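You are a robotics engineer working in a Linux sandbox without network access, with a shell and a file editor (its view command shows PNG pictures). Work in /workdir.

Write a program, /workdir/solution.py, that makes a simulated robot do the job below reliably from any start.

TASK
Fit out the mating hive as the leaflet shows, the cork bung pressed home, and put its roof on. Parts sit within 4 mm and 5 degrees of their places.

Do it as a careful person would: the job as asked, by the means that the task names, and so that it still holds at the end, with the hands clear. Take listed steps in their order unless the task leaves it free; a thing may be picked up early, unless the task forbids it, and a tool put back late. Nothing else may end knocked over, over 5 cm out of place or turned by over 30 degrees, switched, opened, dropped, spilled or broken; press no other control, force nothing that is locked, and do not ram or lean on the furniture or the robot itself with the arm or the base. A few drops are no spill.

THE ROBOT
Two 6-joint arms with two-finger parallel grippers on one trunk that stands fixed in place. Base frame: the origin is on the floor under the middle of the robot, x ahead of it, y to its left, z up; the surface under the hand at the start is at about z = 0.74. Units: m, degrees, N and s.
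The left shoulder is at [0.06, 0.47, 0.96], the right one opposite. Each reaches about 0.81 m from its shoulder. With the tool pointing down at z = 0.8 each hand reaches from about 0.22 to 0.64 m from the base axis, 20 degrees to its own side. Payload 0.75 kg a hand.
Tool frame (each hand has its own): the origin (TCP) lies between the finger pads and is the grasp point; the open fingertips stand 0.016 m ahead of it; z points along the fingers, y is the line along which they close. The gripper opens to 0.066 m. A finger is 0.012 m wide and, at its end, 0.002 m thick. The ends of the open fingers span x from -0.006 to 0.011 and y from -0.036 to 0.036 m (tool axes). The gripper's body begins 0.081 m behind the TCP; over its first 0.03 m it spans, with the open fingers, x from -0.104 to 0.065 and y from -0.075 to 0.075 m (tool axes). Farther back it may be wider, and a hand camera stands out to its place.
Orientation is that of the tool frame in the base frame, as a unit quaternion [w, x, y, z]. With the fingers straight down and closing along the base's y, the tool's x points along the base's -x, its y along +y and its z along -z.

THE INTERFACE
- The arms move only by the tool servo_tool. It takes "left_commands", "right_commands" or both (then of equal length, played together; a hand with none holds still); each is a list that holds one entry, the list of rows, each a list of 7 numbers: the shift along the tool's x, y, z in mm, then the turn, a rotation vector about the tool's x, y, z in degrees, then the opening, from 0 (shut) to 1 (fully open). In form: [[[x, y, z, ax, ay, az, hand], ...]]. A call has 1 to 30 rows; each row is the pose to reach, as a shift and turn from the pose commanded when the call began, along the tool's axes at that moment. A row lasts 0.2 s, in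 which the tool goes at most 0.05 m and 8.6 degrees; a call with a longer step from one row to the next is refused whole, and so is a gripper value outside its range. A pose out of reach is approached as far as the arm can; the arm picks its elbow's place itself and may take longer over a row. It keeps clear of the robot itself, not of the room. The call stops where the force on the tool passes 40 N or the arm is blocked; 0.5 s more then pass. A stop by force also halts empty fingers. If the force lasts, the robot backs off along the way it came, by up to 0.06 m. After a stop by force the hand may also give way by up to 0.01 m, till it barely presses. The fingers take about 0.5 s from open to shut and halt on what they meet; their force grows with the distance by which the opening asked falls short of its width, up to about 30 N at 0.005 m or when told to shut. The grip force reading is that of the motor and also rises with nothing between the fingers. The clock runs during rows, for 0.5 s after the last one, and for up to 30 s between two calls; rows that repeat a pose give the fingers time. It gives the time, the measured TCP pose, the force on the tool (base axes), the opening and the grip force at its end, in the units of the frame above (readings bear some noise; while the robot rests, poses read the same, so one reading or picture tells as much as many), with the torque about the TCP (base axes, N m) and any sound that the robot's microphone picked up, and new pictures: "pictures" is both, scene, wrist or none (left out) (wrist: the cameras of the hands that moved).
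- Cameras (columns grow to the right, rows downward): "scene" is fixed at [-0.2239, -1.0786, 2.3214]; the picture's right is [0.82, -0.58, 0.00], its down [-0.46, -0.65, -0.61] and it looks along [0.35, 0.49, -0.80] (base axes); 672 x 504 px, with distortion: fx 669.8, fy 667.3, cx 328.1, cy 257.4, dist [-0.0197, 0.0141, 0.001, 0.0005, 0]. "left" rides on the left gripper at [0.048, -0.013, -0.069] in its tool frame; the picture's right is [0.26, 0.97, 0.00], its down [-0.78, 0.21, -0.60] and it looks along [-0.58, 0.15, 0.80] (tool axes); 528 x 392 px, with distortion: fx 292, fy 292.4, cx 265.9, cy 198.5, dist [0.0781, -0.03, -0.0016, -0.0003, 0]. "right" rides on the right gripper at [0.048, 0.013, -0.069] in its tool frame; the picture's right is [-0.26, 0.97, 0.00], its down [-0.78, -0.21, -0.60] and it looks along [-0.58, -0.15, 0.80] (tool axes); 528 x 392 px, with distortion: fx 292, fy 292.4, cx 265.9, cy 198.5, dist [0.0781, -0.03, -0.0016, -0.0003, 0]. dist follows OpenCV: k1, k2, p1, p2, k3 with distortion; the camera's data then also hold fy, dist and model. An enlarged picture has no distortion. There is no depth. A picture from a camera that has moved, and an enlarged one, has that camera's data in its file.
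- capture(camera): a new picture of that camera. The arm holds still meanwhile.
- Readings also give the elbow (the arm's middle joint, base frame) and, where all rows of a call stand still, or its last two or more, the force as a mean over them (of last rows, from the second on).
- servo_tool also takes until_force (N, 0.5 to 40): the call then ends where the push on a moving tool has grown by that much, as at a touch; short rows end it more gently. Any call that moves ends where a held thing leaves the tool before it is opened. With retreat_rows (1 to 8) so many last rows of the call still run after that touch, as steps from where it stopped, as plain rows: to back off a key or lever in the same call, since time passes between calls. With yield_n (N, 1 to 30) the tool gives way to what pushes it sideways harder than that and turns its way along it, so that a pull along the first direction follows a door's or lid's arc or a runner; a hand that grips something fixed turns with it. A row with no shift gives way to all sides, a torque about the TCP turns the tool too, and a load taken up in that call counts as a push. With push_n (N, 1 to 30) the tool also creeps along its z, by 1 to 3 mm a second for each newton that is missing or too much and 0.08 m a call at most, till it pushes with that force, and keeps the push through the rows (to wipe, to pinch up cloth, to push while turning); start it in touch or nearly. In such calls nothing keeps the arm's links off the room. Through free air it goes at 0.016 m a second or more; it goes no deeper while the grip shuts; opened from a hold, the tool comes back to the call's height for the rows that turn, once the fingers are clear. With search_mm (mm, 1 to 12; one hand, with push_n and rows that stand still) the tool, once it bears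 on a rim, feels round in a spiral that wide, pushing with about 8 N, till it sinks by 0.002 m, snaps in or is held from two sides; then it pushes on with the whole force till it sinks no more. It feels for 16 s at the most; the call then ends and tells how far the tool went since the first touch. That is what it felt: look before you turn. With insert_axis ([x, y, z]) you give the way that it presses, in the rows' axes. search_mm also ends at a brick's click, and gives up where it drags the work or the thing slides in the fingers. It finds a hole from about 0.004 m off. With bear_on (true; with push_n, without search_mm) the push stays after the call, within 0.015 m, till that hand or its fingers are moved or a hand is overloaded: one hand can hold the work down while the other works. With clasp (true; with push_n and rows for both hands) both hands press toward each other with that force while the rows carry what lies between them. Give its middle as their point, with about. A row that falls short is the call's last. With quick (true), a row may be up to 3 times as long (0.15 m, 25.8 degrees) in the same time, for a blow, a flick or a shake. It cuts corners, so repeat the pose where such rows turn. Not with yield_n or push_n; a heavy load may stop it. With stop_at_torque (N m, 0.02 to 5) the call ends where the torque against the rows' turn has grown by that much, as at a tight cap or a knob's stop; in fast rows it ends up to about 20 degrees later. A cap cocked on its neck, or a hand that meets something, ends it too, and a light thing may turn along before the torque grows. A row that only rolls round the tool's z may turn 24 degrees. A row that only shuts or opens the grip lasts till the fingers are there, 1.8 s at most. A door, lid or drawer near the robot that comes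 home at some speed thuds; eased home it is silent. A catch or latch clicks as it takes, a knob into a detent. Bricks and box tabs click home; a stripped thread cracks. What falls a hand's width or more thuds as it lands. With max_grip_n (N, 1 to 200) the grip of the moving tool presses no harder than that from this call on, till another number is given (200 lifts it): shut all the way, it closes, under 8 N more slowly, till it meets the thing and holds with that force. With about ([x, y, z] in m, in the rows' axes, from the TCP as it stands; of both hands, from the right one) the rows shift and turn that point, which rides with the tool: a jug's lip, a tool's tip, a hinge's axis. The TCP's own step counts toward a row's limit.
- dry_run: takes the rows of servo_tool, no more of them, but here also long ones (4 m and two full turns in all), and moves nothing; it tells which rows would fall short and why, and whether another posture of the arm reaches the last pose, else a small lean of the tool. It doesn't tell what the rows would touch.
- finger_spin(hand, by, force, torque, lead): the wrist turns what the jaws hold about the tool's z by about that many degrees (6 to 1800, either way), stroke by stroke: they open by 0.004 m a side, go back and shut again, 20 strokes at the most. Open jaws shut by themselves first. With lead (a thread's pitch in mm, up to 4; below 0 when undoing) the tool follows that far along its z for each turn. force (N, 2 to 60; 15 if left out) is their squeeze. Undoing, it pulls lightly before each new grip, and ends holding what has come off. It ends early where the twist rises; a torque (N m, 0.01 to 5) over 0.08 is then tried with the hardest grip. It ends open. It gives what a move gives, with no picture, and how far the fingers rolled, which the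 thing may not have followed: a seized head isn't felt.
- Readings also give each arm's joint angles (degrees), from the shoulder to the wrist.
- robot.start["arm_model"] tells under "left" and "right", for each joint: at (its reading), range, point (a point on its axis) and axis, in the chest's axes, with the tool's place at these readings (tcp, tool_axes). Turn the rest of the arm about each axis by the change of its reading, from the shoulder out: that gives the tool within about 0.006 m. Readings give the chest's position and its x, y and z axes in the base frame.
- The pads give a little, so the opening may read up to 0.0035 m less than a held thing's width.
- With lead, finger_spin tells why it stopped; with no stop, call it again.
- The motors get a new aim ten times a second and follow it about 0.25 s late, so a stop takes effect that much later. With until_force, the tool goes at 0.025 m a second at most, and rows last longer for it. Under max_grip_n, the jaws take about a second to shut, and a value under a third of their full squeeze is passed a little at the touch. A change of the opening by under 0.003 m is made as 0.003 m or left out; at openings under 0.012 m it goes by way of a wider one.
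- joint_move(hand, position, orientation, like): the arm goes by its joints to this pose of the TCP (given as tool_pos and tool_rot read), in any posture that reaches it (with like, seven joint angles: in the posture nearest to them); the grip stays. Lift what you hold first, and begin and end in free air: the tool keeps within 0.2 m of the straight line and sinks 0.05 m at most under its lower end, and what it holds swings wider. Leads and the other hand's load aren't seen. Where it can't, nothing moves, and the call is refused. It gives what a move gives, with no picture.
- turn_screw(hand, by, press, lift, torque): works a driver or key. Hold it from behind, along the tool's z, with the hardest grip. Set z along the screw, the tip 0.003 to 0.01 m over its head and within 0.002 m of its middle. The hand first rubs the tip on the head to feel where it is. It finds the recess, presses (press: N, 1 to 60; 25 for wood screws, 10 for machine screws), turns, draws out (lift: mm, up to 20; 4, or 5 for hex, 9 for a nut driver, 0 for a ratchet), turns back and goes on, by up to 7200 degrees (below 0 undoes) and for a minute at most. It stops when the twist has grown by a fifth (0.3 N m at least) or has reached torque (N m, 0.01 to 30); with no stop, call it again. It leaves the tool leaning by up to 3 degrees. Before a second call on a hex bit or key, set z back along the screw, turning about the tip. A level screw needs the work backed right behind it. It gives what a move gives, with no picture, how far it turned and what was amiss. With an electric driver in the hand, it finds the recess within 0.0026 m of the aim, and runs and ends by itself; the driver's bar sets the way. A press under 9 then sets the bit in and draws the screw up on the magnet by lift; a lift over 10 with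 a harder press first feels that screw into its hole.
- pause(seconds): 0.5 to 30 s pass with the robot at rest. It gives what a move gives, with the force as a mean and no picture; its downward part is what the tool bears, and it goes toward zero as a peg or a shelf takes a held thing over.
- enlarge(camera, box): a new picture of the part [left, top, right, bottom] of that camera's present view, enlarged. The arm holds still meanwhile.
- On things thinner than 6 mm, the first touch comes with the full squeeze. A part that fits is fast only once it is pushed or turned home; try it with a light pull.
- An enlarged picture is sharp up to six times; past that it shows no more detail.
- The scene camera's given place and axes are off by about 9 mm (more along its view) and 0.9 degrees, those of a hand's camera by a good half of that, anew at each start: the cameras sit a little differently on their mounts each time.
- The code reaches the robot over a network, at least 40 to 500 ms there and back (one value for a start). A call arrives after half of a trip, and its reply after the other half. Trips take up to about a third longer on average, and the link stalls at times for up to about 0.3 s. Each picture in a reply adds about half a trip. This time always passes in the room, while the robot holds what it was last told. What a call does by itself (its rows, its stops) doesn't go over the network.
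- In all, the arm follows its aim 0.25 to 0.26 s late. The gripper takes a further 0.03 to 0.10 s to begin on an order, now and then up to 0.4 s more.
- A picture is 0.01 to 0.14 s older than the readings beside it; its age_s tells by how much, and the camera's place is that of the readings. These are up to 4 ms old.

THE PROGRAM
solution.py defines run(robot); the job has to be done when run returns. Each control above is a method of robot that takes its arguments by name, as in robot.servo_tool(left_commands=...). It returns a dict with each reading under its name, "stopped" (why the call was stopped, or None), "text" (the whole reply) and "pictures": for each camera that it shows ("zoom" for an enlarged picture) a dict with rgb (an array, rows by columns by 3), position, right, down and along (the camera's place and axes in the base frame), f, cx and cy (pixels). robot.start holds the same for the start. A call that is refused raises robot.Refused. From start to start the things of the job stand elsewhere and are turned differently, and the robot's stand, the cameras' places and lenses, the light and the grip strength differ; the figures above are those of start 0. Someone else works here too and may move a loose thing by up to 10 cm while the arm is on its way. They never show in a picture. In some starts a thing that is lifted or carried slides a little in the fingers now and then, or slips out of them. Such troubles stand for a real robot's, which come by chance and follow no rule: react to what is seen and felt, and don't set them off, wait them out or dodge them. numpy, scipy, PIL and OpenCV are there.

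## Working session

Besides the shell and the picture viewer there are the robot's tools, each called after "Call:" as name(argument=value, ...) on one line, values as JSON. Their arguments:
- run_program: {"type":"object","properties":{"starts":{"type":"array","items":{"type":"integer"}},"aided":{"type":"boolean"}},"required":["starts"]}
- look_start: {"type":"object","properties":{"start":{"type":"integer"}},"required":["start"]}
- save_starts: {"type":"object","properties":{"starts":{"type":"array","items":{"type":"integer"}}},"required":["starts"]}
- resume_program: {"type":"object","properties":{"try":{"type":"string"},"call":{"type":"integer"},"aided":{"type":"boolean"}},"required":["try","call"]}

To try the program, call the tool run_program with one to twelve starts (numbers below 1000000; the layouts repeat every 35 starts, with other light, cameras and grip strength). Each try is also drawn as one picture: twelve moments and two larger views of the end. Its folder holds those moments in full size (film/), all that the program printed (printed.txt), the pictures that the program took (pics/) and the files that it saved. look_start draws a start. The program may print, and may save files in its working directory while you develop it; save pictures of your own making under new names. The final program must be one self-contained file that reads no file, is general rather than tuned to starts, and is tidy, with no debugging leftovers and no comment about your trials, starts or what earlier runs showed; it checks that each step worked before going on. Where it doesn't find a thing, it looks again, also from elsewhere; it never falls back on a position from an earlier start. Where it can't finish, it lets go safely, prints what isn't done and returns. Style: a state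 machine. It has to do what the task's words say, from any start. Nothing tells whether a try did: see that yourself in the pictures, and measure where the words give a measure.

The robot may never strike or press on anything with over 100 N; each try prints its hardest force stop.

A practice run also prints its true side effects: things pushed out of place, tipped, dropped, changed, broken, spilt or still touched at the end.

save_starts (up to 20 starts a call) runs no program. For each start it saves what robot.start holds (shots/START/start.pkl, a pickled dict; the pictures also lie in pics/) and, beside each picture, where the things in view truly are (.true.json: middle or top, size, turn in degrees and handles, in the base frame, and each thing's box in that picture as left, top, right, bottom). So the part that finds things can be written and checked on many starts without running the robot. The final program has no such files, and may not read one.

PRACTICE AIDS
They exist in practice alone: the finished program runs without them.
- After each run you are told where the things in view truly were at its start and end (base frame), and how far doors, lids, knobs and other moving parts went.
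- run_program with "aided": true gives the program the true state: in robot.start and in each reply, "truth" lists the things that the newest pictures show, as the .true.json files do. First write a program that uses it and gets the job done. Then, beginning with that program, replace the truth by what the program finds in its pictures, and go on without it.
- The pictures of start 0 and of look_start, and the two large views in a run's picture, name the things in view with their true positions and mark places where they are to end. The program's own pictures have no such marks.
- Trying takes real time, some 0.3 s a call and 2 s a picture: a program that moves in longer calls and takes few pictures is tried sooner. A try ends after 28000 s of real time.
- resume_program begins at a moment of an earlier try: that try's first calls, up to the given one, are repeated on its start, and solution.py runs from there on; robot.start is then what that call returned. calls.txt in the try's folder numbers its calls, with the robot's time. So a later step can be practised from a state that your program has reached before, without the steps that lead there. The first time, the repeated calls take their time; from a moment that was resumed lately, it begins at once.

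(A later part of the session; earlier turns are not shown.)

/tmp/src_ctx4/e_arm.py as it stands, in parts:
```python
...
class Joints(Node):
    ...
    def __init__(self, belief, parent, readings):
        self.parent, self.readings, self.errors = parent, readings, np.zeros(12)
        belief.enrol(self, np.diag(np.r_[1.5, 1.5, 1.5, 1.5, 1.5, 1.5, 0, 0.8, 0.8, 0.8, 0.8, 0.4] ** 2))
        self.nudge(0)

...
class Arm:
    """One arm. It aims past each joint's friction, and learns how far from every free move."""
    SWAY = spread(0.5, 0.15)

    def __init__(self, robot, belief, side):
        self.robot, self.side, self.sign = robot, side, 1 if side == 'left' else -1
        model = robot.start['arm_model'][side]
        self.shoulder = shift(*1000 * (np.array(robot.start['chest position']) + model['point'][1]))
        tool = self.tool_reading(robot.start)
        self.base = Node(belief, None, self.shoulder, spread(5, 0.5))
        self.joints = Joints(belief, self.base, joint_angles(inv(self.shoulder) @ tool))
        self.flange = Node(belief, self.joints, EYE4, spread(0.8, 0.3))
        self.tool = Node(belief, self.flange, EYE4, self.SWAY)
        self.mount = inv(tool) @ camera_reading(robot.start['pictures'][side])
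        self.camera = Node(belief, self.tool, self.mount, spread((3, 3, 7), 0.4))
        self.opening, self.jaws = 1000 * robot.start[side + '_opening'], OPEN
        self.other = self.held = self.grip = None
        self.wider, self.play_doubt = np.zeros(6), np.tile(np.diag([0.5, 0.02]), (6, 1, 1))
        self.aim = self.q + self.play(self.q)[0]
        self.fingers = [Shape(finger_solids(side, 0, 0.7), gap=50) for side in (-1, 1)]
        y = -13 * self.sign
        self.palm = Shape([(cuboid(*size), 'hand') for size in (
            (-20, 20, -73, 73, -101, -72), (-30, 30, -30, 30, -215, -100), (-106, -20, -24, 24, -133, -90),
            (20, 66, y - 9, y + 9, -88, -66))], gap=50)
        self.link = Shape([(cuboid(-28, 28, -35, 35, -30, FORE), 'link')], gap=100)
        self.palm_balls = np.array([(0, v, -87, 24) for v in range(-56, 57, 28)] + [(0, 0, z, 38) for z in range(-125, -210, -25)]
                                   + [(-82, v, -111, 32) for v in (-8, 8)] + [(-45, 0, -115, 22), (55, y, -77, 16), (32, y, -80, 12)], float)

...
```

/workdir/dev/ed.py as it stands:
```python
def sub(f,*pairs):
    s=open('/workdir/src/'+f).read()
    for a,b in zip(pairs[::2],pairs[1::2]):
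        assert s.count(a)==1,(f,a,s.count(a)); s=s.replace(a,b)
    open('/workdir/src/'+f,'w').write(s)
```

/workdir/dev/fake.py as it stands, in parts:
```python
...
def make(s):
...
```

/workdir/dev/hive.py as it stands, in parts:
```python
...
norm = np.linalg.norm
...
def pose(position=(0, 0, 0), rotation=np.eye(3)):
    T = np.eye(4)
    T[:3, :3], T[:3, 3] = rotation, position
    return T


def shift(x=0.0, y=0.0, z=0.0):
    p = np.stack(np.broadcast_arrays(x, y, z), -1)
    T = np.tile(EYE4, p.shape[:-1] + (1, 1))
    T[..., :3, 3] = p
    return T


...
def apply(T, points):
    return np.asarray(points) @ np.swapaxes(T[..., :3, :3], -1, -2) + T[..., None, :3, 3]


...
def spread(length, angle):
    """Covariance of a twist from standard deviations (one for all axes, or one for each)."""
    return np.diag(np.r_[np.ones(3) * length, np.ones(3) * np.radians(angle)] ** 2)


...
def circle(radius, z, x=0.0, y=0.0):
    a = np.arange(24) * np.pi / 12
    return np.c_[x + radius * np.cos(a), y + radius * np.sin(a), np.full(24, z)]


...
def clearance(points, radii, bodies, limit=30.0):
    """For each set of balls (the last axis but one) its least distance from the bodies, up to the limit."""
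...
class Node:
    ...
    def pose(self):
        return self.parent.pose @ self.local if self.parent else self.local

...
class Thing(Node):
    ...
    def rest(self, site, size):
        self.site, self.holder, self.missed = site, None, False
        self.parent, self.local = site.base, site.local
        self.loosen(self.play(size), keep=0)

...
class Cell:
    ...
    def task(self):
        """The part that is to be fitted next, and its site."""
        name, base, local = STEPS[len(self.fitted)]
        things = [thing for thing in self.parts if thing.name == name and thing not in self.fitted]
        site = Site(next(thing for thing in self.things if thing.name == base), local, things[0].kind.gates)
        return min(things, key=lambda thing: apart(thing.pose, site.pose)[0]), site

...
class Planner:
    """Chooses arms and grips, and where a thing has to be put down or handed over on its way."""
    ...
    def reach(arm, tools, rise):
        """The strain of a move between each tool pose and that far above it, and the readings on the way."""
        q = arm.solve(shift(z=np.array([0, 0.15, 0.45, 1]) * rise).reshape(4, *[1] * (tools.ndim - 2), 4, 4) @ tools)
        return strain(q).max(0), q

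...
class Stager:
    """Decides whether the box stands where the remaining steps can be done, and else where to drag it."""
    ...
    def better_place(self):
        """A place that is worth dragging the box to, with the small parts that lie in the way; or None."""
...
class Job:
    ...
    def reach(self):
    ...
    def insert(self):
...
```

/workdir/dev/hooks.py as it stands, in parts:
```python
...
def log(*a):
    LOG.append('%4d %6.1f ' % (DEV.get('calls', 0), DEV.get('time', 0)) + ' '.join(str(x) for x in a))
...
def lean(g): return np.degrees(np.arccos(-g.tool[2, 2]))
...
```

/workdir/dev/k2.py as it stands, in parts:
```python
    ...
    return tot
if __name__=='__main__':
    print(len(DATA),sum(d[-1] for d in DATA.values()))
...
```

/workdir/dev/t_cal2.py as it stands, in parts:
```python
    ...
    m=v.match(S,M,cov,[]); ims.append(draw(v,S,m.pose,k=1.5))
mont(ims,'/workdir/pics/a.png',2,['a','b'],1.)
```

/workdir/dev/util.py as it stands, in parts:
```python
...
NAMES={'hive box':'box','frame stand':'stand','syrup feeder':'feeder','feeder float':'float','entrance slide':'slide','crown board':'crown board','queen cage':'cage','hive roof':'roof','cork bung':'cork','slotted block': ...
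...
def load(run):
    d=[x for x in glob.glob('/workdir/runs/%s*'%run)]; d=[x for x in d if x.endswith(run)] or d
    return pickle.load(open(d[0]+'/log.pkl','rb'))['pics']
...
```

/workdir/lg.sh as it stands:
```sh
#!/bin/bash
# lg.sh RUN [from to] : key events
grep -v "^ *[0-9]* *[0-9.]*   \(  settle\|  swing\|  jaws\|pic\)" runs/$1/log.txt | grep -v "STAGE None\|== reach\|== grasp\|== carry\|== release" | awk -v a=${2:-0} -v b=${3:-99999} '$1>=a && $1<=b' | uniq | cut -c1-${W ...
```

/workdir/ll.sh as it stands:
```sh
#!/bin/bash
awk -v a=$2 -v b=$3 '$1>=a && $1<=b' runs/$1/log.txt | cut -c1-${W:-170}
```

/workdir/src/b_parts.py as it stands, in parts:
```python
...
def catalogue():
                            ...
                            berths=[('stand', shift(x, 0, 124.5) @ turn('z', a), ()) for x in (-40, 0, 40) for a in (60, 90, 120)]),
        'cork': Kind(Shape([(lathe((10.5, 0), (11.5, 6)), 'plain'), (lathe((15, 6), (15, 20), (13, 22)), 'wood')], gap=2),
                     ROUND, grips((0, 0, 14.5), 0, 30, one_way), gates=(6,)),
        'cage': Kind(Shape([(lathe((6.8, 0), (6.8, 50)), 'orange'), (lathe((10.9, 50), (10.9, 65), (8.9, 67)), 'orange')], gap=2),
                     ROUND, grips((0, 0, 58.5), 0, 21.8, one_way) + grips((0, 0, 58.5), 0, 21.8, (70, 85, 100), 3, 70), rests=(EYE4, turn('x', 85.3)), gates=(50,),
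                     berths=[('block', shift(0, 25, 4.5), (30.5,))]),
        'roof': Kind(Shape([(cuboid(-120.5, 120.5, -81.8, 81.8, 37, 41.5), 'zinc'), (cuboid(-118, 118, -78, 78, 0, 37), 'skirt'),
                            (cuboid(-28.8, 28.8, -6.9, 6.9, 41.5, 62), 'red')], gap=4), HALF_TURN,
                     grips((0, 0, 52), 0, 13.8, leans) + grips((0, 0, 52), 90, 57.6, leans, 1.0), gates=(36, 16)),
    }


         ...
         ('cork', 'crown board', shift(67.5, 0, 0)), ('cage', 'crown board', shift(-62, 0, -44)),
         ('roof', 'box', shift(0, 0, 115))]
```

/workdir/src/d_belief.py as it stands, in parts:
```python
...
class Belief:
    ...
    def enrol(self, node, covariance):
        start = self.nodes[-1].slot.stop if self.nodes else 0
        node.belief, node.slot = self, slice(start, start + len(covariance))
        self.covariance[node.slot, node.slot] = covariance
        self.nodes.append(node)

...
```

```bash
cd /workdir && W=170 ./ll.sh 015_start76 0 205 | grep -v "settle\|swing\|jaws\| try \| None \|PLAN" | awk '$1<56 || ($1>=76 && $1<=92) || $1>=155' | head -100
```

```text
   3    7.5 calibrate right True ['0.79/5', '0.79/3', '0.79/4'] [ 3.  -4.2 -2.5 -0.  -0.1 -0. ] 
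   5    7.5 FOUND roof [ 571.2 -467.1  740. ] vs truth [-1.8  3.9 -0. ] tilt 0/0
   6    7.5 FOUND block [ 355.3 -556.2  740. ] vs truth [ 0.2 -1.2  0.5] tilt 0/0
   7    7.5 FOUND feeder [ 433.6 -707.2  740. ] vs truth [ 2.5 -1.4  0. ] tilt 0/0
   7    7.5 look_down [ 520 -620  440    0    0] missing [box, stand, crown board, slide, cage, float, float, cork] (14.6s)
   9   29.6 calibrate left True ['0.76/3', '0.76/5', '0.76/11'] [-0.6  1.9 13.  -0.2  0.1 -0.4] 
  11   29.6 FOUND crown board [556.5 367.1 740. ] vs truth [-3.5 -2.9 -0.1] tilt 0/0
  11   29.6 look_down [520 400 440   0   0] missing [box, stand, slide, cage, float, float, cork] (10.4s)
  13   44.1   pic 8 left crown board True 0.67/2 0.67/1 len 1122 moved [ 0.8  4.1 -1.6  0.2 -0.  -0. ] vs truth [-8.3 -3.3 -0.1] tilt 0/0
  14   44.1 FOUND stand [462.3  79.5 740. ] vs truth [-8.8 -2.6  0.3] tilt 0/0
  15   44.1 FOUND float [ 287.1 -131.8  740. ] vs truth [-8.9 -1.8  0. ] tilt 0/0
  15   44.1 look_down [520 130 440   0   0] missing [box, slide, cage, float, cork] (15.7s)
  17   63.7   pic 12 right stand True 0.43/7 0.43/6 len 780 moved [ 34.  -22.3  -2.5  -0.1  -0.3  -4.6] vs truth [-30.4 -27.5   0.2] tilt 0/0
  17   63.7   pic 12 right block True 0.66/2 0.66/1 len 1253 moved [-1.7  3.7  0.9  0.  -0.1 -0.1] vs truth [4.5 8.7 0.6] tilt 0/0
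  17   63.7   pic 12 right feeder True 0.46/0 0.45/0 len 454 moved [ 0.   0.2 -0.6  0.  -0.1 -0. ] vs truth [10.  10.1  0.1] tilt 0/0
  17   63.7   pic 12 right roof True 0.77/3 0.77/1 len 1089 moved [-0.5  0.5 -0.1 -0.2 -0.1 -0. ] vs truth [ 2.1 13.8 -0.1] tilt 0/0
  18   63.7 FOUND box [ 453.7 -158.5  740.2] vs truth [-6.4 10.9  0.5] tilt 0/0
  19   63.7 FOUND slide [ 335.4 -412.9  743.4] vs truth [1.3 7.6 0.9] tilt 71/71
  20   63.7 FOUND float [ 631.1 -163.3  740. ] vs truth [-6.  16.7  0. ] tilt 0/0
  20   63.7 look_down [ 520 -370  440    0    0] missing [cage, cork] (13.1s)
  22   81.0   pic 18 right box True 0.64/2 0.64/1 len 5312 moved [ 1.2  0.9 -1.6 -0.1 -0.2  0.1] vs truth [-6.3 11.   0.4] tilt 0/0
  22   81.0   pic 18 right stand False 0.12/2 0.21/2 len 1721 moved [0. 0. 0. 0. 0. 0.] vs truth [-29.3 -31.7   0.1] tilt 0/0
  22   81.0   pic 18 right roof True 0.73/1 0.73/0 len 750 moved [-0.5  0.2  0.7 -0.1  0.1 -0. ] vs truth [ 3.2 15.  -0.3] tilt 0/0
  23   81.0 FOUND cage [ 283.8 -236.5  740. ] vs truth [-3.   5.6  0.5] tilt 0/0
  23   81.0 look_down [ 520 -120  440    0    0] missing [cork] (4.0s)
  25   90.3   pic 20 right block True 0.72/7 0.72/6 len 936 moved [ 0.2  6.8  3.6  1.1  0.2 -0.2] vs truth [5.6 7.9 0.5] tilt 0/0
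  25   90.3   pic 20 right feeder True 0.68/1 0.68/1 len 1154 moved [ 0.1  0.3  0.5 -0.   0.1 -0.1] vs truth [10.7  9.5  0.2] tilt 0/0
  25   90.3   pic 20 right roof True 0.69/3 0.69/1 len 906 moved [ 0.5  0.5  0.1  0.1 -0.   0.1] vs truth [ 2.7 15.2 -0.2] tilt 0/0
  25   90.3 look_down [ 400. -620.  340.   25.    0.] missing [cork] 
  28  103.2   pic 21 left stand True 0.66/0 0.66/0 len 172 moved [ 2.6 -2.9  1.8 -0.1 -0.4 -0.3] vs truth [-29.1 -31.6   0.1] tilt 0/0
  28  103.2   pic 21 left crown board True 0.69/1 0.69/0 len 1054 moved [-0.4 -0.9  0.6 -0.1  0.1  0. ] vs truth [ -9.6 -38.1  -0.2] tilt 0/0
  28  103.2 look_down [400. 400. 340.  25.   0.] missing [cork] 
  30  107.7   pic 22 left box False 0.16/3 0.09/1 len 895 moved [0. 0. 0. 0. 0. 0.] vs truth [-6.3 11.8  0.4] tilt 0/0
  30  107.7   pic 22 left stand True 0.68/3 0.68/2 len 1448 moved [ 1.7  0.8 -0.   0.1 -0.4 -0.1] vs truth [-29.7 -31.1   0.1] tilt 0/0
  30  107.7   pic 22 left crown board True 0.65/2 0.65/0 len 395 moved [ 0.4 -0.5 -0.6 -0.  -0.   0.1] vs truth [-11.2 -37.3  -0.2] tilt 0/0
  30  107.7 look_down [400. 130. 340.  25.   0.] missing [cork] 
  32  112.4   pic 23 right box True 0.67/1 0.67/0 len 1209 moved [-0.4  1.1  0.1  0.1  0.1 -0.1] vs truth [-6.8 12.2  0.4] tilt 0/0
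  32  112.4   pic 23 right block True 0.73/0 0.73/0 len 1294 moved [-0.   0.1  0.2  0.  -0.1 -0. ] vs truth [5.2 8.4 0.5] tilt 0/0
  32  112.4   pic 23 right roof True 0.76/7 0.76/0 len 639 moved [-0.7  0.  -0.6  0.   0.  -0. ] vs truth [ 3.6 16.6 -0.3] tilt 0/0
  32  112.4 look_down [ 400. -370.  340.   25.    0.] missing [cork] 
  34  117.3   pic 24 right box True 0.69/1 0.69/1 len 4437 moved [ 0.7  0.1  0.4  0.1 -0.1 -0.1] vs truth [-6.2 12.9  0.4] tilt 0/0
  34  117.3   pic 24 right stand False 0.20/1 0.18/5 len 502 moved [0. 0. 0. 0. 0. 0.] vs truth [-29.5 -30.2   0.2] tilt 0/0
  34  117.3   pic 24 right roof True 0.65/3 0.67/0 len 273 moved [-0.7  0.9  0.1  0.  -0.  -0.1] vs truth [ 3.8 16.7 -0.3] tilt 0/0
  35  117.3 FOUND cork [ 280.  -317.3  740. ] vs truth [-0.   7.7 -0.2] tilt 0/0
  35  117.3 look_down [ 400. -120.  340.   25.    0.] missing [] (2.2s)
  38  131.6   pic 26 left box False 0.10/1 0.10/1 len 3053 moved [0. 0. 0. 0. 0. 0.] vs truth [-6.1 13.1  0.4] tilt 0/0
  38  131.6   pic 26 left crown board True 0.66/0 0.66/0 len 1038 moved [-0.3 -0.7  0.  -0.   0.1  0. ] vs truth [-10.8 -36.7  -0.2] tilt 0/0
  39  131.6 FOUND stand [441.8  52.2 740. ] vs truth [-29.4 -30.    0.3] tilt 0/0
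  39  131.6 look_down [441.7  52.  440.    0.    0. ] missing [] (7.6s)
  40  131.6 == reach feeder 
  43  153.2   pic 28 right feeder True 0.66/11 0.66/2 len 1234 moved [ 5.7  1.1  0.9  0.4 -0.2  0.1] vs truth [12.1 11.   0.2] tilt 0/0
  43  153.2 == grasp feeder 
  45  156.2   pic 29 right feeder True 0.66/1 0.67/0 len 1077 moved [ 0.2  0.2  0.1  0.   0.1 -0. ] vs truth [11.9 10.9  0.2] tilt 0/0
  76  216.6   pic 35 right box True 0.70/0 0.71/0 len 1831 moved [ 0.1  0.2  0.1  0.  -0.  -0.1] vs truth [-5.7 13.5  0.4] tilt 0/0
  76  216.6   pic 35 right feeder True 0.63/1 0.66/3 len 1317 moved [ 1.   0.5 -0.1  0.2 -0.6  0. ] vs truth [-4.1 13.7 -0.8] tilt 0/1
  77  216.6   pic 36 left box False 0.06/0 0.08/4 len 2450 moved [0. 0. 0. 0. 0. 0.] vs truth [-5.7 13.5  0.4] tilt 0/0
  77  216.6   pic 36 left feeder False 0.19/2 0.22/7 len 832 moved [0. 0. 0. 0. 0. 0.] vs truth [-4.1 13.7 -0.8] tilt 0/1
  77  216.6 RELEASED feeder off [ 1.   0.5 -0.1  0.2 -0.6  0. ] TRUE [0.5 1.  0.9] tilt 0 yaw -0 (2.4s)
  77  216.6 == reach float 
  80  237.6   pic 37 right float False 0.12/3 0.13/1 len 480 moved [0. 0. 0. 0. 0. 0.] vs truth [-41.5 -18.5   0. ] tilt 0/0
  80  237.6 == recover float Lost(float)
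  81  240.8 == seek float 
  83  243.1   pic 38 right float True 0.70/4 0.70/2 len 468 moved [ 2.1  9.2  0.2  0.1 -0.1  0.1] vs truth [-8.4  1.7  0. ] tilt 0/0
  83  243.1 == reach float 
  85  254.2   pic 39 right float True 0.63/1 0.63/0 len 480 moved [ 1.1  1.  -0.1  0.  -0.1  0.1] vs truth [-8.3  2.1 -0. ] tilt 0/0
  85  254.2 == grasp float 
  87  256.9   pic 40 right float True 0.60/0 0.61/0 len 452 moved [ 0.1  0.  -0.2 -0.   0.  -0. ] vs truth [-8.3  2.1 -0. ] tilt 0/0
  92  264.7   pic 41 right float True 0.55/1 0.56/0 len 336 moved [ 1.1  0.4  0.2 -0.   0.   0. ] vs truth [-9.   2.1 -0.5] tilt 0/0
  92  264.7   in hand [ 1.2 -0.1 -0.2 -0.  -0.1 -0. ] 
  92  264.7 == carry float 
 155  388.7   pic 62 left box False 0.09/6 0.14/4 len 1610 moved [0. 0. 0. 0. 0. 0.] vs truth [-7.6  7.   0.3] tilt 0/0
 155  388.7   pic 62 left feeder False 0.23/2 0.23/1 len 712 moved [0. 0. 0. 0. 0. 0.] vs truth [-6.   7.9 -0.4] tilt 0/0
 155  388.7   pic 62 left float False 0.33/13 0.36/12 len 90 moved [0. 0. 0. 0. 0. 0.] vs truth [-5.8  8.8  0.4] tilt 0/0
 155  388.7 RELEASED float off [ 1.9  0.6  0.6 -0.   0.   0. ] TRUE [ 2.5 -0.3  0.4] tilt 0 yaw 46 (2.6s)
 155  388.7 == reach excluder 
 158  406.0   pic 63 right stand False 0.14/27 0.22/15 len 636 moved [0. 0. 0. 0. 0. 0.] vs truth [-30.5 -36.    0.2] tilt 0/0
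 158  406.0   pic 63 right excluder False -0.00/5 0.30/6 len 269 moved [0. 0. 0. 0. 0. 0.] vs truth [-36.2 -37.5  -0.3] tilt 0/0
 158  406.0 == recover excluder Lost(excluder)
 159  409.8 == seek excluder 
 161  414.1   pic 64 right stand False 0.09/2 0.14/12 len 625 moved [0. 0. 0. 0. 0. 0.] vs truth [-30.5 -36.    0.2] tilt 0/0
 161  414.1   pic 64 right excluder False 0.13/3 0.20/12 len 585 moved [0. 0. 0. 0. 0. 0.] vs truth [-36.2 -37.5  -0.3] tilt 0/0
 163  422.0   pic 65 left stand True 0.61/1 0.61/1 len 2534 moved [ 2.1 -1.1  0.7 -0.3 -0.5 -0.1] vs truth [-30.8 -35.8   0.2] tilt 0/0
 165  426.2   pic 66 right box True 0.64/1 0.64/1 len 5164 moved [ 0.3  0.7  0.5  0.1 -0.1  0. ] vs truth [-7.7  7.2  0.3] tilt 0/0
 165  426.2   pic 66 right stand False 0.11/4 0.14/3 len 2677 moved [0. 0. 0. 0. 0. 0.] vs truth [-30.7 -35.8   0.2] tilt 0/0
 165  426.2   pic 66 right roof True 0.58/3 0.57/0 len 208 moved [-0.6  0.9  0.   0.  -0.  -0.1] vs truth [ 1.6 10.7 -0.4] tilt 0/0
 165  426.2 look_down [448.6 -28.7 440.    0.    0. ] missing [excluder] 
 167  431.1   pic 67 right box True 0.65/1 0.65/0 len 3797 moved [ 0.5  0.3  0.1  0.  -0.1  0. ] vs truth [-7.6  7.2  0.3] tilt 0/0
 167  431.1   pic 67 right stand False 0.12/6 0.14/1 len 1947 moved [0. 0. 0. 0. 0. 0.] vs truth [-30.7 -35.8   0.2] tilt 0/0
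 167  431.1 look_down [448.6 -28.7 340.   25.    0. ] missing [excluder] 
 169  437.7   pic 68 right block True 0.72/1 0.73/0 len 1245 moved [-0.2  0.7 -0.2  0.   0.1  0. ] vs truth [4.6 3.4 0.5] tilt 0/0
 169  437.7   pic 68 right roof True 0.76/2 0.76/1 len 1374 moved [-0.3  0.1 -0.6 -0.   0.1 -0. ] vs truth [ 1.6 10.7 -0.4] tilt 0/0
 169  437.7 look_down [ 520 -620  440    0    0] missing [excluder] 
 172  449.2   pic 69 left stand True 0.58/2 0.58/1 len 1292 moved [-1.1 -0.1 -1.5 -0.1  0.1  0. ] 
 172  449.2   pic 69 left crown board True 0.66/0 0.66/0 len 1212 moved [-0.2 -0.1 -0.  -0.  -0.   0. ] vs truth [-11.4 -42.6  -0.3] tilt 0/0
 172  449.2 look_down [520 400 440   0   0] missing [excluder] 
 174  453.5   pic 70 left box False 0.00/2 0.06/4 len 2050 moved [0. 0. 0. 0. 0. 0.] vs truth [-7.7  7.5  0.3] tilt 0/0
 174  453.5   pic 70 left stand True 0.51/1 0.51/0 len 2630 moved [-0.2  0.2 -0.2 -0.  -0.  -0. ] vs truth [-31.  -35.5   0.2] tilt 0/0
 174  453.5   pic 70 left crown board True 0.66/0 0.66/0 len 1152 moved [ 0.  -0.2 -0.2 -0.  -0.   0. ] vs truth [-11.6 -42.5  -0.3] tilt 0/0
 174  453.5 look_down [520 130 440   0   0] missing [excluder] 
 176  458.4   pic 71 right box True 0.60/1 0.60/1 len 2810 moved [-0.2 -0.1  0.6 -0.   0.1  0. ] vs truth [-7.7  7.6  0.3] tilt 0/0
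```

```bash
cd /workdir && cat dev/study2.py; echo ------; cat dev/study3.py; echo ------; cat dev/offline.py dev/aided.py; cat dev/util.py; W=170 ./lg.sh 015_start74 | tail -30
```

```text
from fake import *
import time
for s in map(int,sys.argv[1:]):
    cell=make(s); P=Planner(cell); S=Stager(cell,P); t=time.time(); e=S.effort(cell.box.pose); t1=time.time()-t
    b=S.better_place(); B=cell.box.pose
    out='%2d box (%d,%d) %4d effort %.0f (%.1fs)'%(s,B[0,3],B[1,3],np.degrees(np.arctan2(B[1,0],B[0,0])),e,t1)
    if b:
        c,legs=S.drag(b[0]); out+=' -> (%d,%d) effort %.0f drag %.1f %s %s'%(b[0][0,3],b[0][1,3],S.effort(*b),c,show(legs),[t.name for t in b[1]])
    print(out,'%.0fs'%(time.time()-t),flush=True)
------
from fake import *
import time
for s in map(int,sys.argv[1:]):
    cell=make(s); P=Planner(cell); S=Stager(cell,P); b=S.better_place(); B=cell.box.pose
    out='%2d box (%d,%d) %4d'%(s,B[0,3],B[1,3],np.degrees(np.arctan2(B[1,0],B[0,0])))
    if b:
        out+=' -> (%d,%d) %s'%(b[0][0,3],b[0][1,3],[t.name for t in b[1]])
        res=[(cell.box.shape,T) for T in S.track(b[0])]
        for t in b[1]:
            c,legs=P.plan(t,P.free_spots(t,res)); out+=' [%.0f %s]'%(c,show(legs))
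            if legs: t.rest(legs[-1].site,1)
        cell.box.local=b[0]
    print(out); out='     '
    while len(cell.fitted)<12:
        t,site=cell.task(); c,legs=P.plan(t,[site]); out+=' | %s %.0f %s'%(t.name[:4],c,show(legs).replace('>box','').replace('>feeder','').replace('>crown board','')); t.rest(site,1); cell.fitted.append(t)
    print(out,flush=True)
------
"""offline.py START : run solution.py's logic on a perfect kinematic stand-in (looks always succeed)"""
import sys,pickle,types,os; sys.path[:0]=['/workdir']
import solution as S, numpy as np
from solution import *
LAY=pickle.load(open('/workdir/dev/layouts.pkl','rb'))
class Fake:
    class Refused(Exception): pass
    def __init__(s,n):
        s.start=pickle.load(open(f'/workdir/shots/{n}/start.pkl','rb')); s.start['truth']=LAY[n]; s.r={k:v for k,v in s.start.items() if k!='truth'}; s.r['stopped']=None; s.r['text']=''
    def capture(s,camera): return dict(pictures=s.start['pictures'])
    def servo_tool(s,**k):
        job=DEV['job']
        for arm in job.cell.arms:
            rows=k.get(arm.side+'_commands')
            if not rows: continue
            R=np.array(rows[0]); assert len(R)<=30
            P=[EYE4]+[exp6(np.r_[r[:3],np.radians(r[3:6])]) for r in R]
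            for a,b in zip(P,P[1:]): assert apart(a,b)[0]<50 and apart(a,b)[1]<8.6,apart(a,b)
            q=arm.q.copy(); C=joint_frames(arm.aim)[-1]
            for p in P[1:]:
                aim=joint_angles(C@p); m,h=arm.play(q)
                for _ in range(3): q=np.clip(q,aim-m-h,aim-m+h); m,h=arm.play(q)
            T=arm.shoulder@joint_frames(q)[-1]; x,y,z,w=Rotation.from_matrix(T[:3,:3]).as_quat()
            s.r[arm.side+'_tool_pos']=T[:3,3]/1000; s.r[arm.side+'_tool_rot']=[w,x,y,z]
            s.r[arm.side+'_opening']=R[-1,6]*.066 if R[-1,6]>0 else (arm.grip.width-1)/1000
            s.r['time_s']+=len(R)*.2+.5
        return dict(s.r)
Eyes.look=lambda *a:True; Arm.push=lambda *a:None; Eyes.calibrate=lambda *a:True
os.makedirs('/tmp/off',exist_ok=True); os.chdir('/tmp/off')
for n in sys.argv[1:]:
    LOG.clear(); TRUTH.clear(); DEV['calls']=0; S.run(Fake(int(n))); os.rename('log.txt',f'log{n}.txt'); print(n,DEV['time'])
def cheat_survey(self):
    cell = self.cell
    for arm in cell.arms: cell.park(arm)
    for n in ('scene', 'left', 'right'): cell.robot.capture(camera=n)
    truth = [t for l in TRUTH.values() for t in l if t['name'] in NAMES]
    for t in sorted(truth, key=lambda t: t['name'] != 'frame stand'):
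        n = NAMES[t['name']]; T = true_pose(t)
        free = [x for x in cell.things if x.name == n and not x.known]
        if not free: continue
        if n in ('frame', 'excluder'):
            x = (inv(cell.stand.pose) @ T)[0, 3]
            free[0].rest(Site(cell.stand, shift(min(STAND_SLOTS, key=lambda s: abs(s - x)), 0, BAR_TOP), STAND_GATES), 0.8)
        else:
            T[2, 3] = BENCH if T[2, 2] > 0.99 else T[2, 3]
            free[0].rest(Site(None, T, ()), 2)
    log('unknown', [t.name for t in cell.things if not t.known])
    cell.bound_room()
    for n in ('left', 'right', 'scene'):
        for t in (cell.box, cell.parts[-1], cell.parts[0], cell.parts[8]):
            if t.known: self.eyes.look(n, t)
Finder.survey = cheat_survey
import sys,pickle,time; sys.path[:0]=['/workdir','/workdir/dev']
from hive import *
from mont import mont
np.set_printoptions(precision=2,suppress=True,linewidth=170)
NAMES={'hive box':'box','frame stand':'stand','syrup feeder':'feeder','feeder float':'float','entrance slide':'slide','crown board':'crown board','queen cage':'cage','hive roof':'roof','cork bung':'cork','slotted block':'block','comb frame':'frame','queen excluder':'excluder'}
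def draw(view,shape,M,bodies=(),im=None,col=(0,255,0),k=1):
    if im is None: im=cv2.resize(np.ascontiguousarray(view.rgb[...,::-1]).astype(np.uint8),None,fx=k,fy=k,interpolation=cv2.INTER_CUBIC)
    idx=view.samples(shape,M,bodies)
    for u,v in (view.pixels(apply(M,shape.points[idx]))+.5)*k-.5: cv2.circle(im,(int(u*16),int(v*16)),12,col,-1,cv2.LINE_AA,4)
    return im
exec(open('/workdir/dev/truth.py').read())
import glob
def load(run):
    d=[x for x in glob.glob('/workdir/runs/%s*'%run)]; d=[x for x in d if x.endswith(run)] or d
    return pickle.load(open(d[0]+'/log.pkl','rb'))['pics']
def view_of(p): return View(cv2.imdecode(p['jpg'],1)[...,::-1].copy(),p['focal'],p['centre'])
def crop(im,k,u,v,w,h): return im[int(v*k):int((v+h)*k),int(u*k):int((u+w)*k)]
   7   26.9 calibrate left True ['0.76/2', '0.76/2', '0.76/4'] [-1.8  1.2  3.  -0.2  0.1  0.3] 
   9   26.9 FOUND stand [452.3 154.8 740. ] vs truth [ 5.3 -8.3  0.3] tilt 0/0
  10   26.9 FOUND crown board [491.8 452.5 739.6] vs truth [ -1.2 -10.5  -0.5] tilt 0/0
  10   26.9 look_down [520 400 440   0   0] missing [box, block, feeder, slide, cage, float, float, cork] (15.1s)
  13   45.4 FOUND box [389.3 -92.3 739.9] vs truth [-28.3 -10.9   0.3] tilt 0/0
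  14   45.4 FOUND feeder [558.9 -53.  740. ] vs truth [-26.1 -14.   -0. ] tilt 0/0
  14   45.4 look_down [520 130 440   0   0] missing [block, slide, cage, float, float, cork] (14.1s)
  17   62.6 FOUND block [ 406.  -457.6  740.1] vs truth [ 1.  -2.6  0.6] tilt 0/0
  18   62.6 FOUND slide [ 362.3 -372.5  743. ] vs truth [ 0.1 -3.7  0.9] tilt 71/70
  19   62.6 FOUND float [ 469.3 -282.1  740.1] vs truth [-1.7 -1.1  0.1] tilt 0/0
  19   62.6 look_down [ 520 -370  440    0    0] missing [cage, float, cork] (10.0s)
  22   75.7 FOUND cage [ 329.4 -234.6  740. ] vs truth [-1.6 -2.5  0.5] tilt 0/0
  23   75.7 FOUND float [ 392.1 -244.7  740. ] vs truth [-0.9 -1.6  0. ] tilt 0/0
  23   75.7 look_down [ 520 -120  440    0    0] missing [cork] (5.3s)
  25   85.8 look_down [ 400. -620.  340.   25.    0.] missing [cork] 
  28   97.8 look_down [400. 400. 340.  25.   0.] missing [cork] 
  30  102.2 look_down [400. 130. 340.  25.   0.] missing [cork] 
  32  106.9 look_down [ 400. -370.  340.   25.    0.] missing [cork] 
  34  111.3 look_down [ 400. -120.  340.   25.    0.] missing [cork] 
  37  122.2 look_down [ 620.  -620.   380.   -25.     0.1] missing [cork] 
  41  135.6 look_down [620.  400.  380.  -25.    0.1] missing [cork] 
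  43  139.9 look_down [620.  130.  380.  -25.    0.1] missing [cork] 
  45  144.8 look_down [ 620.  -370.   380.   -25.     0.1] missing [cork] 
  49  157.0 FOUND cork [ 677.4 -170.8  740. ] vs truth [-2.6 -1.8 -0.2] tilt 0/0
  49  157.0 look_down [ 620.  -120.   380.   -25.     0.1] missing [] (2.2s)
  52  162.0 FOUND stand [441.7 160.4 740. ] vs truth [-5.7 -2.6  0.2] tilt 0/0
  52  162.0 look_down [441.4 162.3 440.    0.    0. ] missing [] (7.3s)
  53  162.0 PLAN feeder inf NONE (2.5s)
  53  162.0 == give_up feeder no way to move the feeder 
  53  162.0 == finish feeder 
```

```bash
cd /workdir && cat > /tmp/e1.py <<'EOF'
import sys; sys.path.insert(0,'/workdir/dev')
from ed import sub
sub('d_belief.py','xxxx','xxxx') if 0 else None
sub('e_arm.py',"""        belief.enrol(self, np.diag(np.r_[1.5, 1.5, 1.5, 1.5, 1.5, 1.5, 0, 0.8, 0.8, 0.8, 0.8, 0.4] ** 2))
""","""        root = np.diag([0.3, 0.45, 0.3, 1.9, 1.4, 1.9, 0, 0.15, 0.15, 0.25, 0.2, 0.1])
        root[0, 3] = -0.5           # the waist's offset partly makes up for the forearm's
        belief.enrol(self, root @ root.T)
""","spread(5, 0.5))","spread(2.5, 0.28))","spread(0.8, 0.3))","spread(1.3, 0.15))","SWAY = spread(0.5, 0.15)","SWAY = spread(0.4, 0.12)")
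sub('b_parts.py',"gates=(36, 16))","gates=(27, 9.5))","shift(0, 0, 115))]","shift(0, 0, 121))]")
EOF
python3 /tmp/e1.py; cat dev/ed.py
cat > dev/mklay.py <<'EOF'
from util import *
LAY=pickle.load(open('/workdir/dev/layouts.pkl','rb'))
COUNT={'feeder float':2,'comb frame':3}
for d in sorted(glob.glob('/workdir/runs/*_start*')):
    n=int(d.split('start')[-1])%35
    try: L=pickle.load(open(d+'/log.pkl','rb'))
    except Exception: continue
    if not isinstance(L,dict): continue
    hist=[t for c,t in (L.get('history') or []) if c<55]
    if isinstance(L.get('data'),list):
        for x in L['data']:
            if isinstance(x,dict) and x.get('truth'): hist.append(x['truth'])
    have=LAY.setdefault(n,[]) if isinstance(LAY,dict) else LAY[n]
    for tr in hist:
        for t in tr:
            if t['name'] not in NAMES: continue
            same=[h for h in have if h['name']==t['name']]
            if len(same)<COUNT.get(t['name'],1) and all(norm(np.array(h['centre'])-t['centre'])>.02 for h in same): have.append(t)
pickle.dump(LAY,open('/workdir/dev/layouts.pkl','wb'))
for n in (sorted(LAY) if isinstance(LAY,dict) else range(len(LAY))):
    names=[t['name'] for t in LAY[n]]
    print(n,[k for k in NAMES if names.count(k)<COUNT.get(k,1)])
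EOF
cp dev/layouts.pkl /tmp/layouts_old.pkl; python3 build.py; cd dev; python3 mklay.py; cat x_collect.py
```

```text
def sub(f,*pairs):
    s=open('/workdir/src/'+f).read()
    for a,b in zip(pairs[::2],pairs[1::2]):
        assert s.count(a)==1,(f,a,s.count(a)); s=s.replace(a,b)
    open('/workdir/src/'+f,'w').write(s)
0 []
1 []
2 []
3 []
4 []
5 []
6 []
7 []
8 []
9 []
10 []
11 []
12 []
13 []
14 []
15 ['slotted block']
16 ['slotted block']
17 []
18 []
19 []
def collect(job):
    cell, eyes = job.cell, job.eyes; data = DEV['data'] = []
    for arm in cell.arms: eyes.calibrate(arm)
    def keep(name, view, tag):
        data.append(dict(camera=name, tag=tag, jpg=cv2.imencode('.jpg', np.ascontiguousarray(view.rgb[..., ::-1]).astype(np.uint8), [1, 96])[1], focal=view.focal, centre=view.centre, q=[a.q for a in cell.arms], C=eyes.cameras[name].pose, truth=DEV.get('truth')))
    left, right = cell.arms
    for arm, y in ((right, -620), (left, 130), (left, 400), (right, -370), (right, -120)):
        eyes.overlook(arm, np.array([480, y, BENCH]), 420)
        keep(arm.side, eyes.shoot(arm.side), ('full', y))
        for x in (380, 620):
            keep(arm.side, eyes.shoot(arm.side, apply(inv(arm.camera.pose), cuboid(x - 130, x + 130, y - 150, y + 150, BENCH, BENCH + 30))), ('tile', y, x))
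    for arm in cell.arms: cell.park(arm)
    keep('scene', eyes.shoot('scene'), ('full', 0))
    data.append(dict(mounts=[a.camera.local for a in cell.arms], start={k: v for k, v in cell.robot.start.items()}))
DEV['main'] = collect
```

```bash
cd /workdir/dev && cat > plot.py <<'EOF'
from fake import *
def plot(cell,label='',k=0.27,extra=()):
    im=np.full((int(620*k),int(1500*k),3),255,np.uint8)
    px=lambda p:np.c_[(650-p[:,1])*k,(820-p[:,0])*k].astype(np.int32)
    col={'box':(0,160,0),'stand':(120,160,200),'block':(60,90,140),'feeder':(200,200,200),'float':(0,140,255),'slide':(0,220,220),'crown board':(150,190,230),'cork':(0,0,255),'cage':(255,0,255),'roof':(150,110,90),'frame':(0,90,160),'excluder':(0,0,180)}
    for y in(470,-470):
        for r in(600,700): cv2.circle(im,tuple(px(np.array([[60,y]]))[0].tolist()),int(r*k),(225,225,225),1)
    for t in cell.things:
        if t.known: cv2.fillConvexPoly(im,cv2.convexHull(px(apply(t.pose,t.shape.corners))),col[t.name])
    f=px(apply(cell.box.pose,[(-45,-85,0),(67,0,0)])); cv2.circle(im,tuple(f[0].tolist()),3,(0,255,255),-1); cv2.circle(im,tuple(f[1].tolist()),3,(255,255,255),-1)
    for T in extra: cv2.polylines(im,[cv2.convexHull(px(apply(T,cell.box.shape.corners)))],True,(0,0,0),1)
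    cv2.putText(im,label,(3,14),0,.5,(0,0,0),1); im[:,-1]=0; im[-1]=0
    return im
if __name__=='__main__':
    ims=[plot(make(s),str(s)) for s in range(20)]
    cv2.imwrite('/workdir/pics/a.png',np.vstack([np.hstack(ims[i:i+4]) for i in range(0,20,4)]))
EOF
python3 plot.py
```

```text
(no output)
```

View /workdir/pics/a.png

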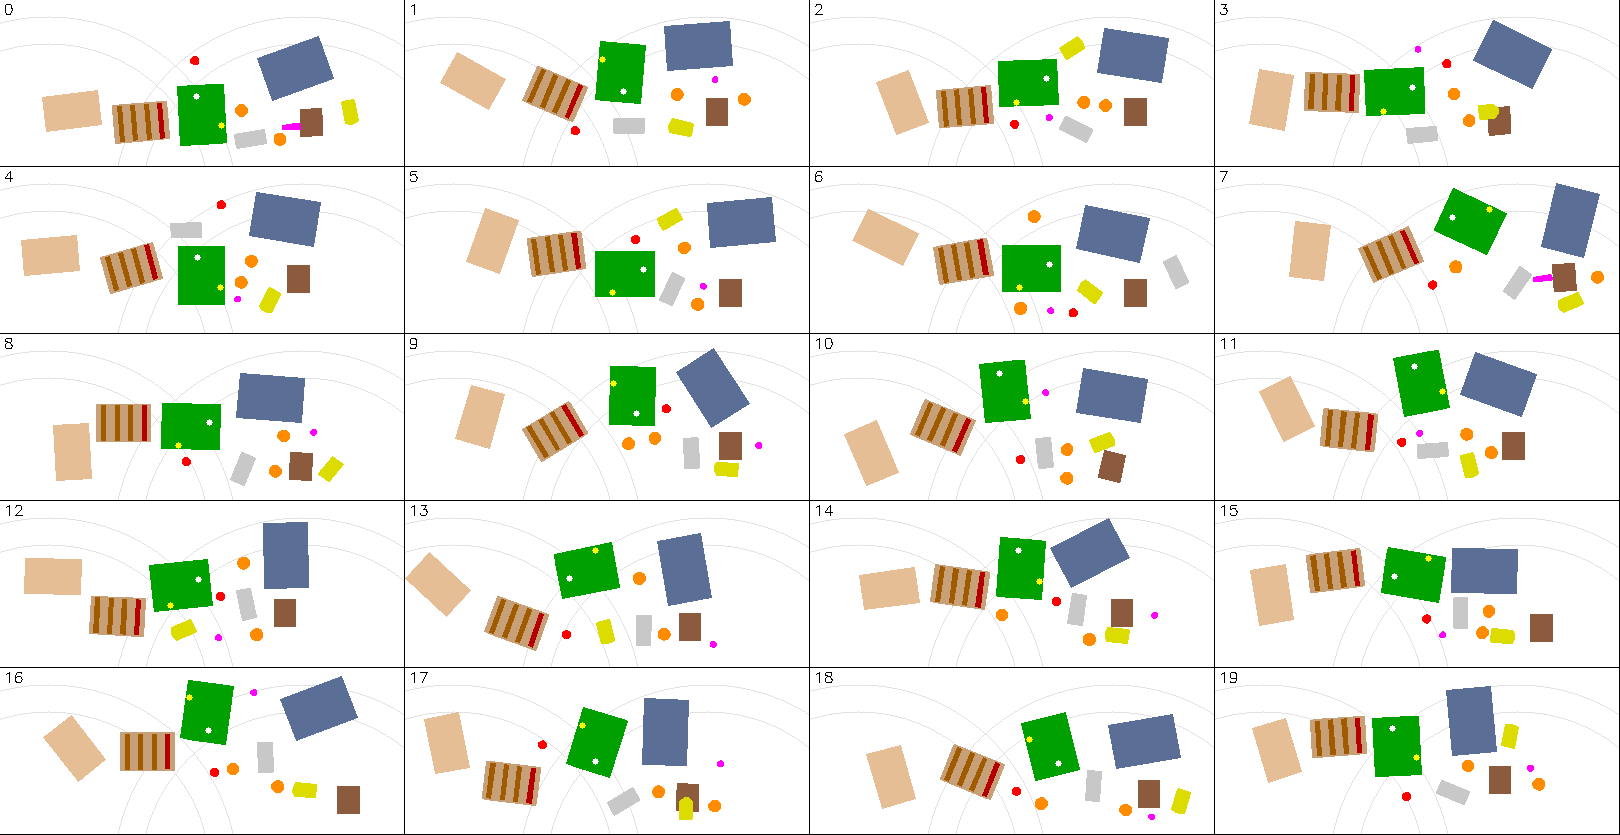

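```bash
cd /workdir/dev && cat > study6.py <<'EOF'
from plot import *
s,k=int(sys.argv[1]),int(sys.argv[2])
cell=make(s); P=Planner(cell); S=Stager(cell,P)
for i in range(k): t,site=cell.task(); t.rest(site,1); cell.fitted.append(t)
_e=S.effort; _d=S.drag
def eff(place,ig=(),limit=np.inf):
    r=_e(place,ig,limit); print('  effort',place[:2,3],[t.name for t in ig],'%.0f'%r,'limit %.0f'%limit); return r
def dr(place):
    r=_d(place); print('  drag',place[:2,3],'%.1f'%r[0]); return r
S.effort=eff; S.drag=dr
t=time.time(); print(S.better_place(), time.time()-t)
EOF
python3 study6.py 0 9; python3 study6.py 4 0
```

```text
  effort [394.21 -83.02] [] 92 limit inf
  drag [ 420. -200.] inf
  drag [ 420. -140.] inf
  drag [440. -80.] inf
  drag [ 480. -180.] inf
None 4.382026195526123
  effort [417. -81.] [] 110 limit inf
  drag [400. -40.] 0.7
  effort [400. -40.] [] 94 limit 88
  drag [ 400. -120.] 0.0
  effort [ 400. -120.] ['float', 'cage'] 80 limit 76
  drag [ 400. -180.] 0.8
  effort [ 400. -180.] ['float', 'float', 'cage'] 80 limit 70
  drag [ 420. -240.] 0.5
  effort [ 420. -240.] ['float', 'float', 'slide', 'cage'] 52 limit 64
  drag [ 420. -300.] 0.9
  effort [ 420. -300.] ['float', 'float', 'slide', 'cage'] 52 limit 52
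(array([[   1.,    0.,    0.,  420.],
       [   0.,    1.,    0., -240.],
       [   0.,    0.,    1.,  740.],
       [   0.,    0.,    0.,    1.]]), [<hive.Thing object at 0x7fd063286190>, <hive.Thing object at 0x7fd0632b9250>, <hive.Thing object at 0x7fd0697c7e30>, <hive.Thing object at 0x7fd062c58130>]) 17.89556312561035
```

```bash
cd /workdir/dev && cat > study7.py <<'EOF'
from plot import *
s,k=int(sys.argv[1]),int(sys.argv[2])
cell=make(s); P=Planner(cell); S=Stager(cell,P)
for i in range(k): t,site=cell.task(); t.rest(site,1); cell.fitted.append(t)
t,site=cell.task(); print(t.name,t.pose[:3,3],cell.box.pose[:3,3])
for arm in cell.arms:
  for gi,g in enumerate(t.kind.grips):
    tools=t.pose@t.kind.symmetry@g.tool
    cost,q=P.reach(arm,tools,45)
    for si in np.flatnonzero(np.isfinite(cost)):
        balls=arm.balls(q[:,si],min(g.width+9,66))
        gaps={n:clearance(*balls,b,20.).min() for n,b in [('room',cell.room)]+[(x.name,[(x.shape,x.pose)]) for x in cell.things if x.known]}
        w=min(gaps,key=gaps.get)
        if gaps[w]>-25: print(arm.side,gi,'lean %.0f'%lean(g),'dir',(-tools[si,:2,2]).round(2),'strain %.1f'%cost[si],q[0,si].round(0),{n:round(v,1) for n,v in gaps.items() if v<4})
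EOF
python3 study7.py 0 9; python3 study7.py 4 0
```

```text
cork [595.  -71.  740.2] [394.21 -83.02 739.75]
right 4 lean 24 dir [-0.26 -0.32] strain 1.7 [ 35.  64.  43.   9.  50. 159.] {'box': np.float64(-16.6), 'feeder': np.float64(0.4), 'crown board': np.float64(-10.6)}
right 5 lean 24 dir [-0.38 -0.15] strain 2.3 [39. 66. 39. -9. 52. 22.] {'box': np.float64(-9.7), 'feeder': np.float64(3.8), 'crown board': np.float64(-3.9)}
right 5 lean 24 dir [-0.33 -0.24] strain 1.5 [37. 65. 42. -0. 49.  1.] {'box': np.float64(-3.3), 'crown board': np.float64(2.2)}
right 5 lean 24 dir [-0.26 -0.32] strain 2.1 [ 35.  66.  40.   8.  52. -20.] {'box': np.float64(-0.7)}
right 6 lean 35 dir [-0.36 -0.45] strain 0.2 [ 34.  58.  61.  21.  29. 147.] {'box': np.float64(-15.0), 'feeder': np.float64(-1.5), 'crown board': np.float64(-10.0)}
right 6 lean 35 dir [-0.23 -0.52] strain 0.5 [ 31.  61.  54.  31.  40. 124.] {'box': np.float64(-10.6), 'feeder': np.float64(2.9), 'crown board': np.float64(-5.6)}
right 7 lean 35 dir [-0.57 -0.06] strain 0.7 [ 43.  62.  51. -31.  42.  56.] {'box': np.float64(-24.0), 'feeder': np.float64(-9.6), 'crown board': np.float64(-22.3)}
right 7 lean 35 dir [-0.54 -0.21] strain 0.1 [ 40.  58.  59. -21.  31.  34.] {'box': np.float64(-21.0), 'feeder': np.float64(-6.4), 'float': np.float64(1.3), 'crown board': np.float64(-22.3)}
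right 7 lean 35 dir [-0.46 -0.34] strain 0.4 [37. 57. 61. -1. 27.  2.] {'box': np.float64(-15.6), 'feeder': np.float64(0.5), 'crown board': np.float64(-18.8)}
right 7 lean 35 dir [-0.36 -0.45] strain 0.2 [ 34.  58.  59.  20.  30. -32.] {'box': np.float64(-11.9), 'feeder': np.float64(1.6), 'crown board': np.float64(-6.9)}
right 7 lean 35 dir [-0.23 -0.52] strain 0.6 [ 31.  61.  52.  31.  41. -54.] {'box': np.float64(-8.5), 'crown board': np.float64(-3.5)}
right 8 lean 45 dir [-0.29 -0.65] strain 0.2 [ 29.  59.  64.  56.  31. 100.] {'box': np.float64(-16.4), 'feeder': np.float64(-2.9), 'float': np.float64(3.1), 'crown board': np.float64(-11.4)}
right 8 lean 45 dir [-0.11 -0.7 ] strain 1.8 [26. 65. 50. 51. 48. 95.] {'box': np.float64(-3.6), 'crown board': np.float64(1.4)}
right 9 lean 45 dir [-0.29 -0.65] strain 0.2 [ 29.  59.  63.  54.  32. -78.] {'box': np.float64(-14.6), 'feeder': np.float64(-1.1), 'crown board': np.float64(-9.6)}
right 9 lean 45 dir [-0.11 -0.7 ] strain 1.8 [ 26.  66.  49.  50.  48. -84.] {'box': np.float64(-2.8), 'crown board': np.float64(2.2)}
right 10 lean 55 dir [-0.33 -0.75] strain 0.2 [27. 59. 70. 85. 31. 71.] {'room': np.float64(-19.2), 'box': np.float64(-21.3), 'feeder': np.float64(-7.8), 'float': np.float64(1.2), 'crown board': np.float64(-12.2)}
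right 10 lean 55 dir [-0.13 -0.81] strain 2.0 [24. 66. 55. 69. 47. 78.] {'room': np.float64(-19.2), 'box': np.float64(-5.8), 'crown board': np.float64(1.3)}
right 11 lean 55 dir [-0.33 -0.75] strain 0.2 [  27.   59.   69.   84.   31. -107.] {'room': np.float64(4.0), 'box': np.float64(-19.8), 'feeder': np.float64(-6.3), 'float': np.float64(1.5), 'crown board': np.float64(-13.6)}
right 11 lean 55 dir [-0.13 -0.81] strain 1.9 [  24.   66.   54.   68.   47. -101.] {'room': np.float64(4.0), 'box': np.float64(-5.2), 'crown board': np.float64(0.4)}
feeder [585. -39. 740.] [417.   -81.   739.75]
```

```bash
cd /workdir/dev && python3 study6.py 0 3 | head -40; python3 study6.py 0 8; grep "STAGE\|PLAN" ../runs/015_start70/log.txt | uniq | awk '{print $1,$3,$4,$5,$6,$7,$8,$9}' | uniq | tail -32
```

```text
  effort [394.21 -83.02] [] 112 limit inf
  drag [ 420. -200.] 0.4
  effort [ 420. -200.] [] 57 limit 89
  drag [ 420. -140.] 1.1
  effort [ 420. -140.] [] 108 limit 57
  drag [440. -80.] 3.1
  effort [440. -80.] [] 102 limit 56
  drag [ 480. -180.] 2.0
  effort [ 480. -180.] [] 118 limit 57
(array([[   1.  ,   -0.05,    0.  ,  420.  ],
       [   0.05,    1.  ,    0.  , -200.  ],
       [   0.  ,    0.  ,    1.  ,  740.  ],
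       [   0.  ,    0.  ,    0.  ,    1.  ]]), []) 10.77497386932373
  effort [394.21 -83.02] [] 94 limit inf
  drag [ 420. -200.] 3.6
  effort [ 420. -200.] [] 27 limit 71
  drag [ 420. -140.] 4.2
  effort [ 420. -140.] [] 87 limit 27
  drag [440. -80.] 6.5
  effort [440. -80.] [] 83 limit 26
  drag [ 480. -180.] 5.1
  effort [ 480. -180.] [] 87 limit 26
(array([[   1.  ,   -0.05,    0.  ,  420.  ],
       [   0.05,    1.  ,    0.  , -200.  ],
       [   0.  ,    0.  ,    1.  ,  740.  ],
       [   0.  ,    0.  ,    0.  ,    1.  ]]), []) 10.878926038742065
337 PLAN frame 1.0 L24>box   
337 PLAN frame 3.2 L45>box   
337 PLAN frame 2.0 L35>box   
337 PLAN frame 7.4 L0>stand R35>box (7.9s) 
337 PLAN frame 1.3 L24>box   
337 STAGE None (16.3s)    
337 PLAN frame 1.0 L24>box   
379 PLAN frame 3.9 L12>box   
379 PLAN frame 10.9 L0>stand R35>box (8.3s) 
379 PLAN frame 5.0 L35>box   
379 PLAN frame 10.9 L0>stand R35>box (7.8s) 
379 PLAN frame 4.0 L24>box   
379 STAGE None (23.7s)    
379 PLAN frame 3.9 L12>box   
434 PLAN slide 8.7 R35>block R12>box (3.5s) 
434 PLAN slide 8.7 R35>block R12>box (4.3s) 
434 PLAN slide 8.7 R35>block R12>box (4.1s) 
434 PLAN slide 8.7 R35>block R12>box (4.5s) 
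434 PLAN slide 8.7 R35>block R12>box (4.9s) 
434 STAGE None (26.1s)    
434 PLAN slide 8.7 R35>block R12>box (3.5s) 
462 PLAN slide 2.9 R12>box   
568 PLAN slide 0.0 R13>box   
602 PLAN crown board 2.4 L24>box  
602 PLAN crown board 7.4 L0>stand R24>box 
602 PLAN crown board 7.4 L0>stand R24>box (2.2s)
602 PLAN crown board 7.4 L0>stand R24>box 
602 PLAN crown board 2.6 L35>box  
602 STAGE None (10.8s)    
602 PLAN crown board 2.4 L24>box  
637 STAGE None (3.4s)    
637 PLAN cork inf NONE   
```

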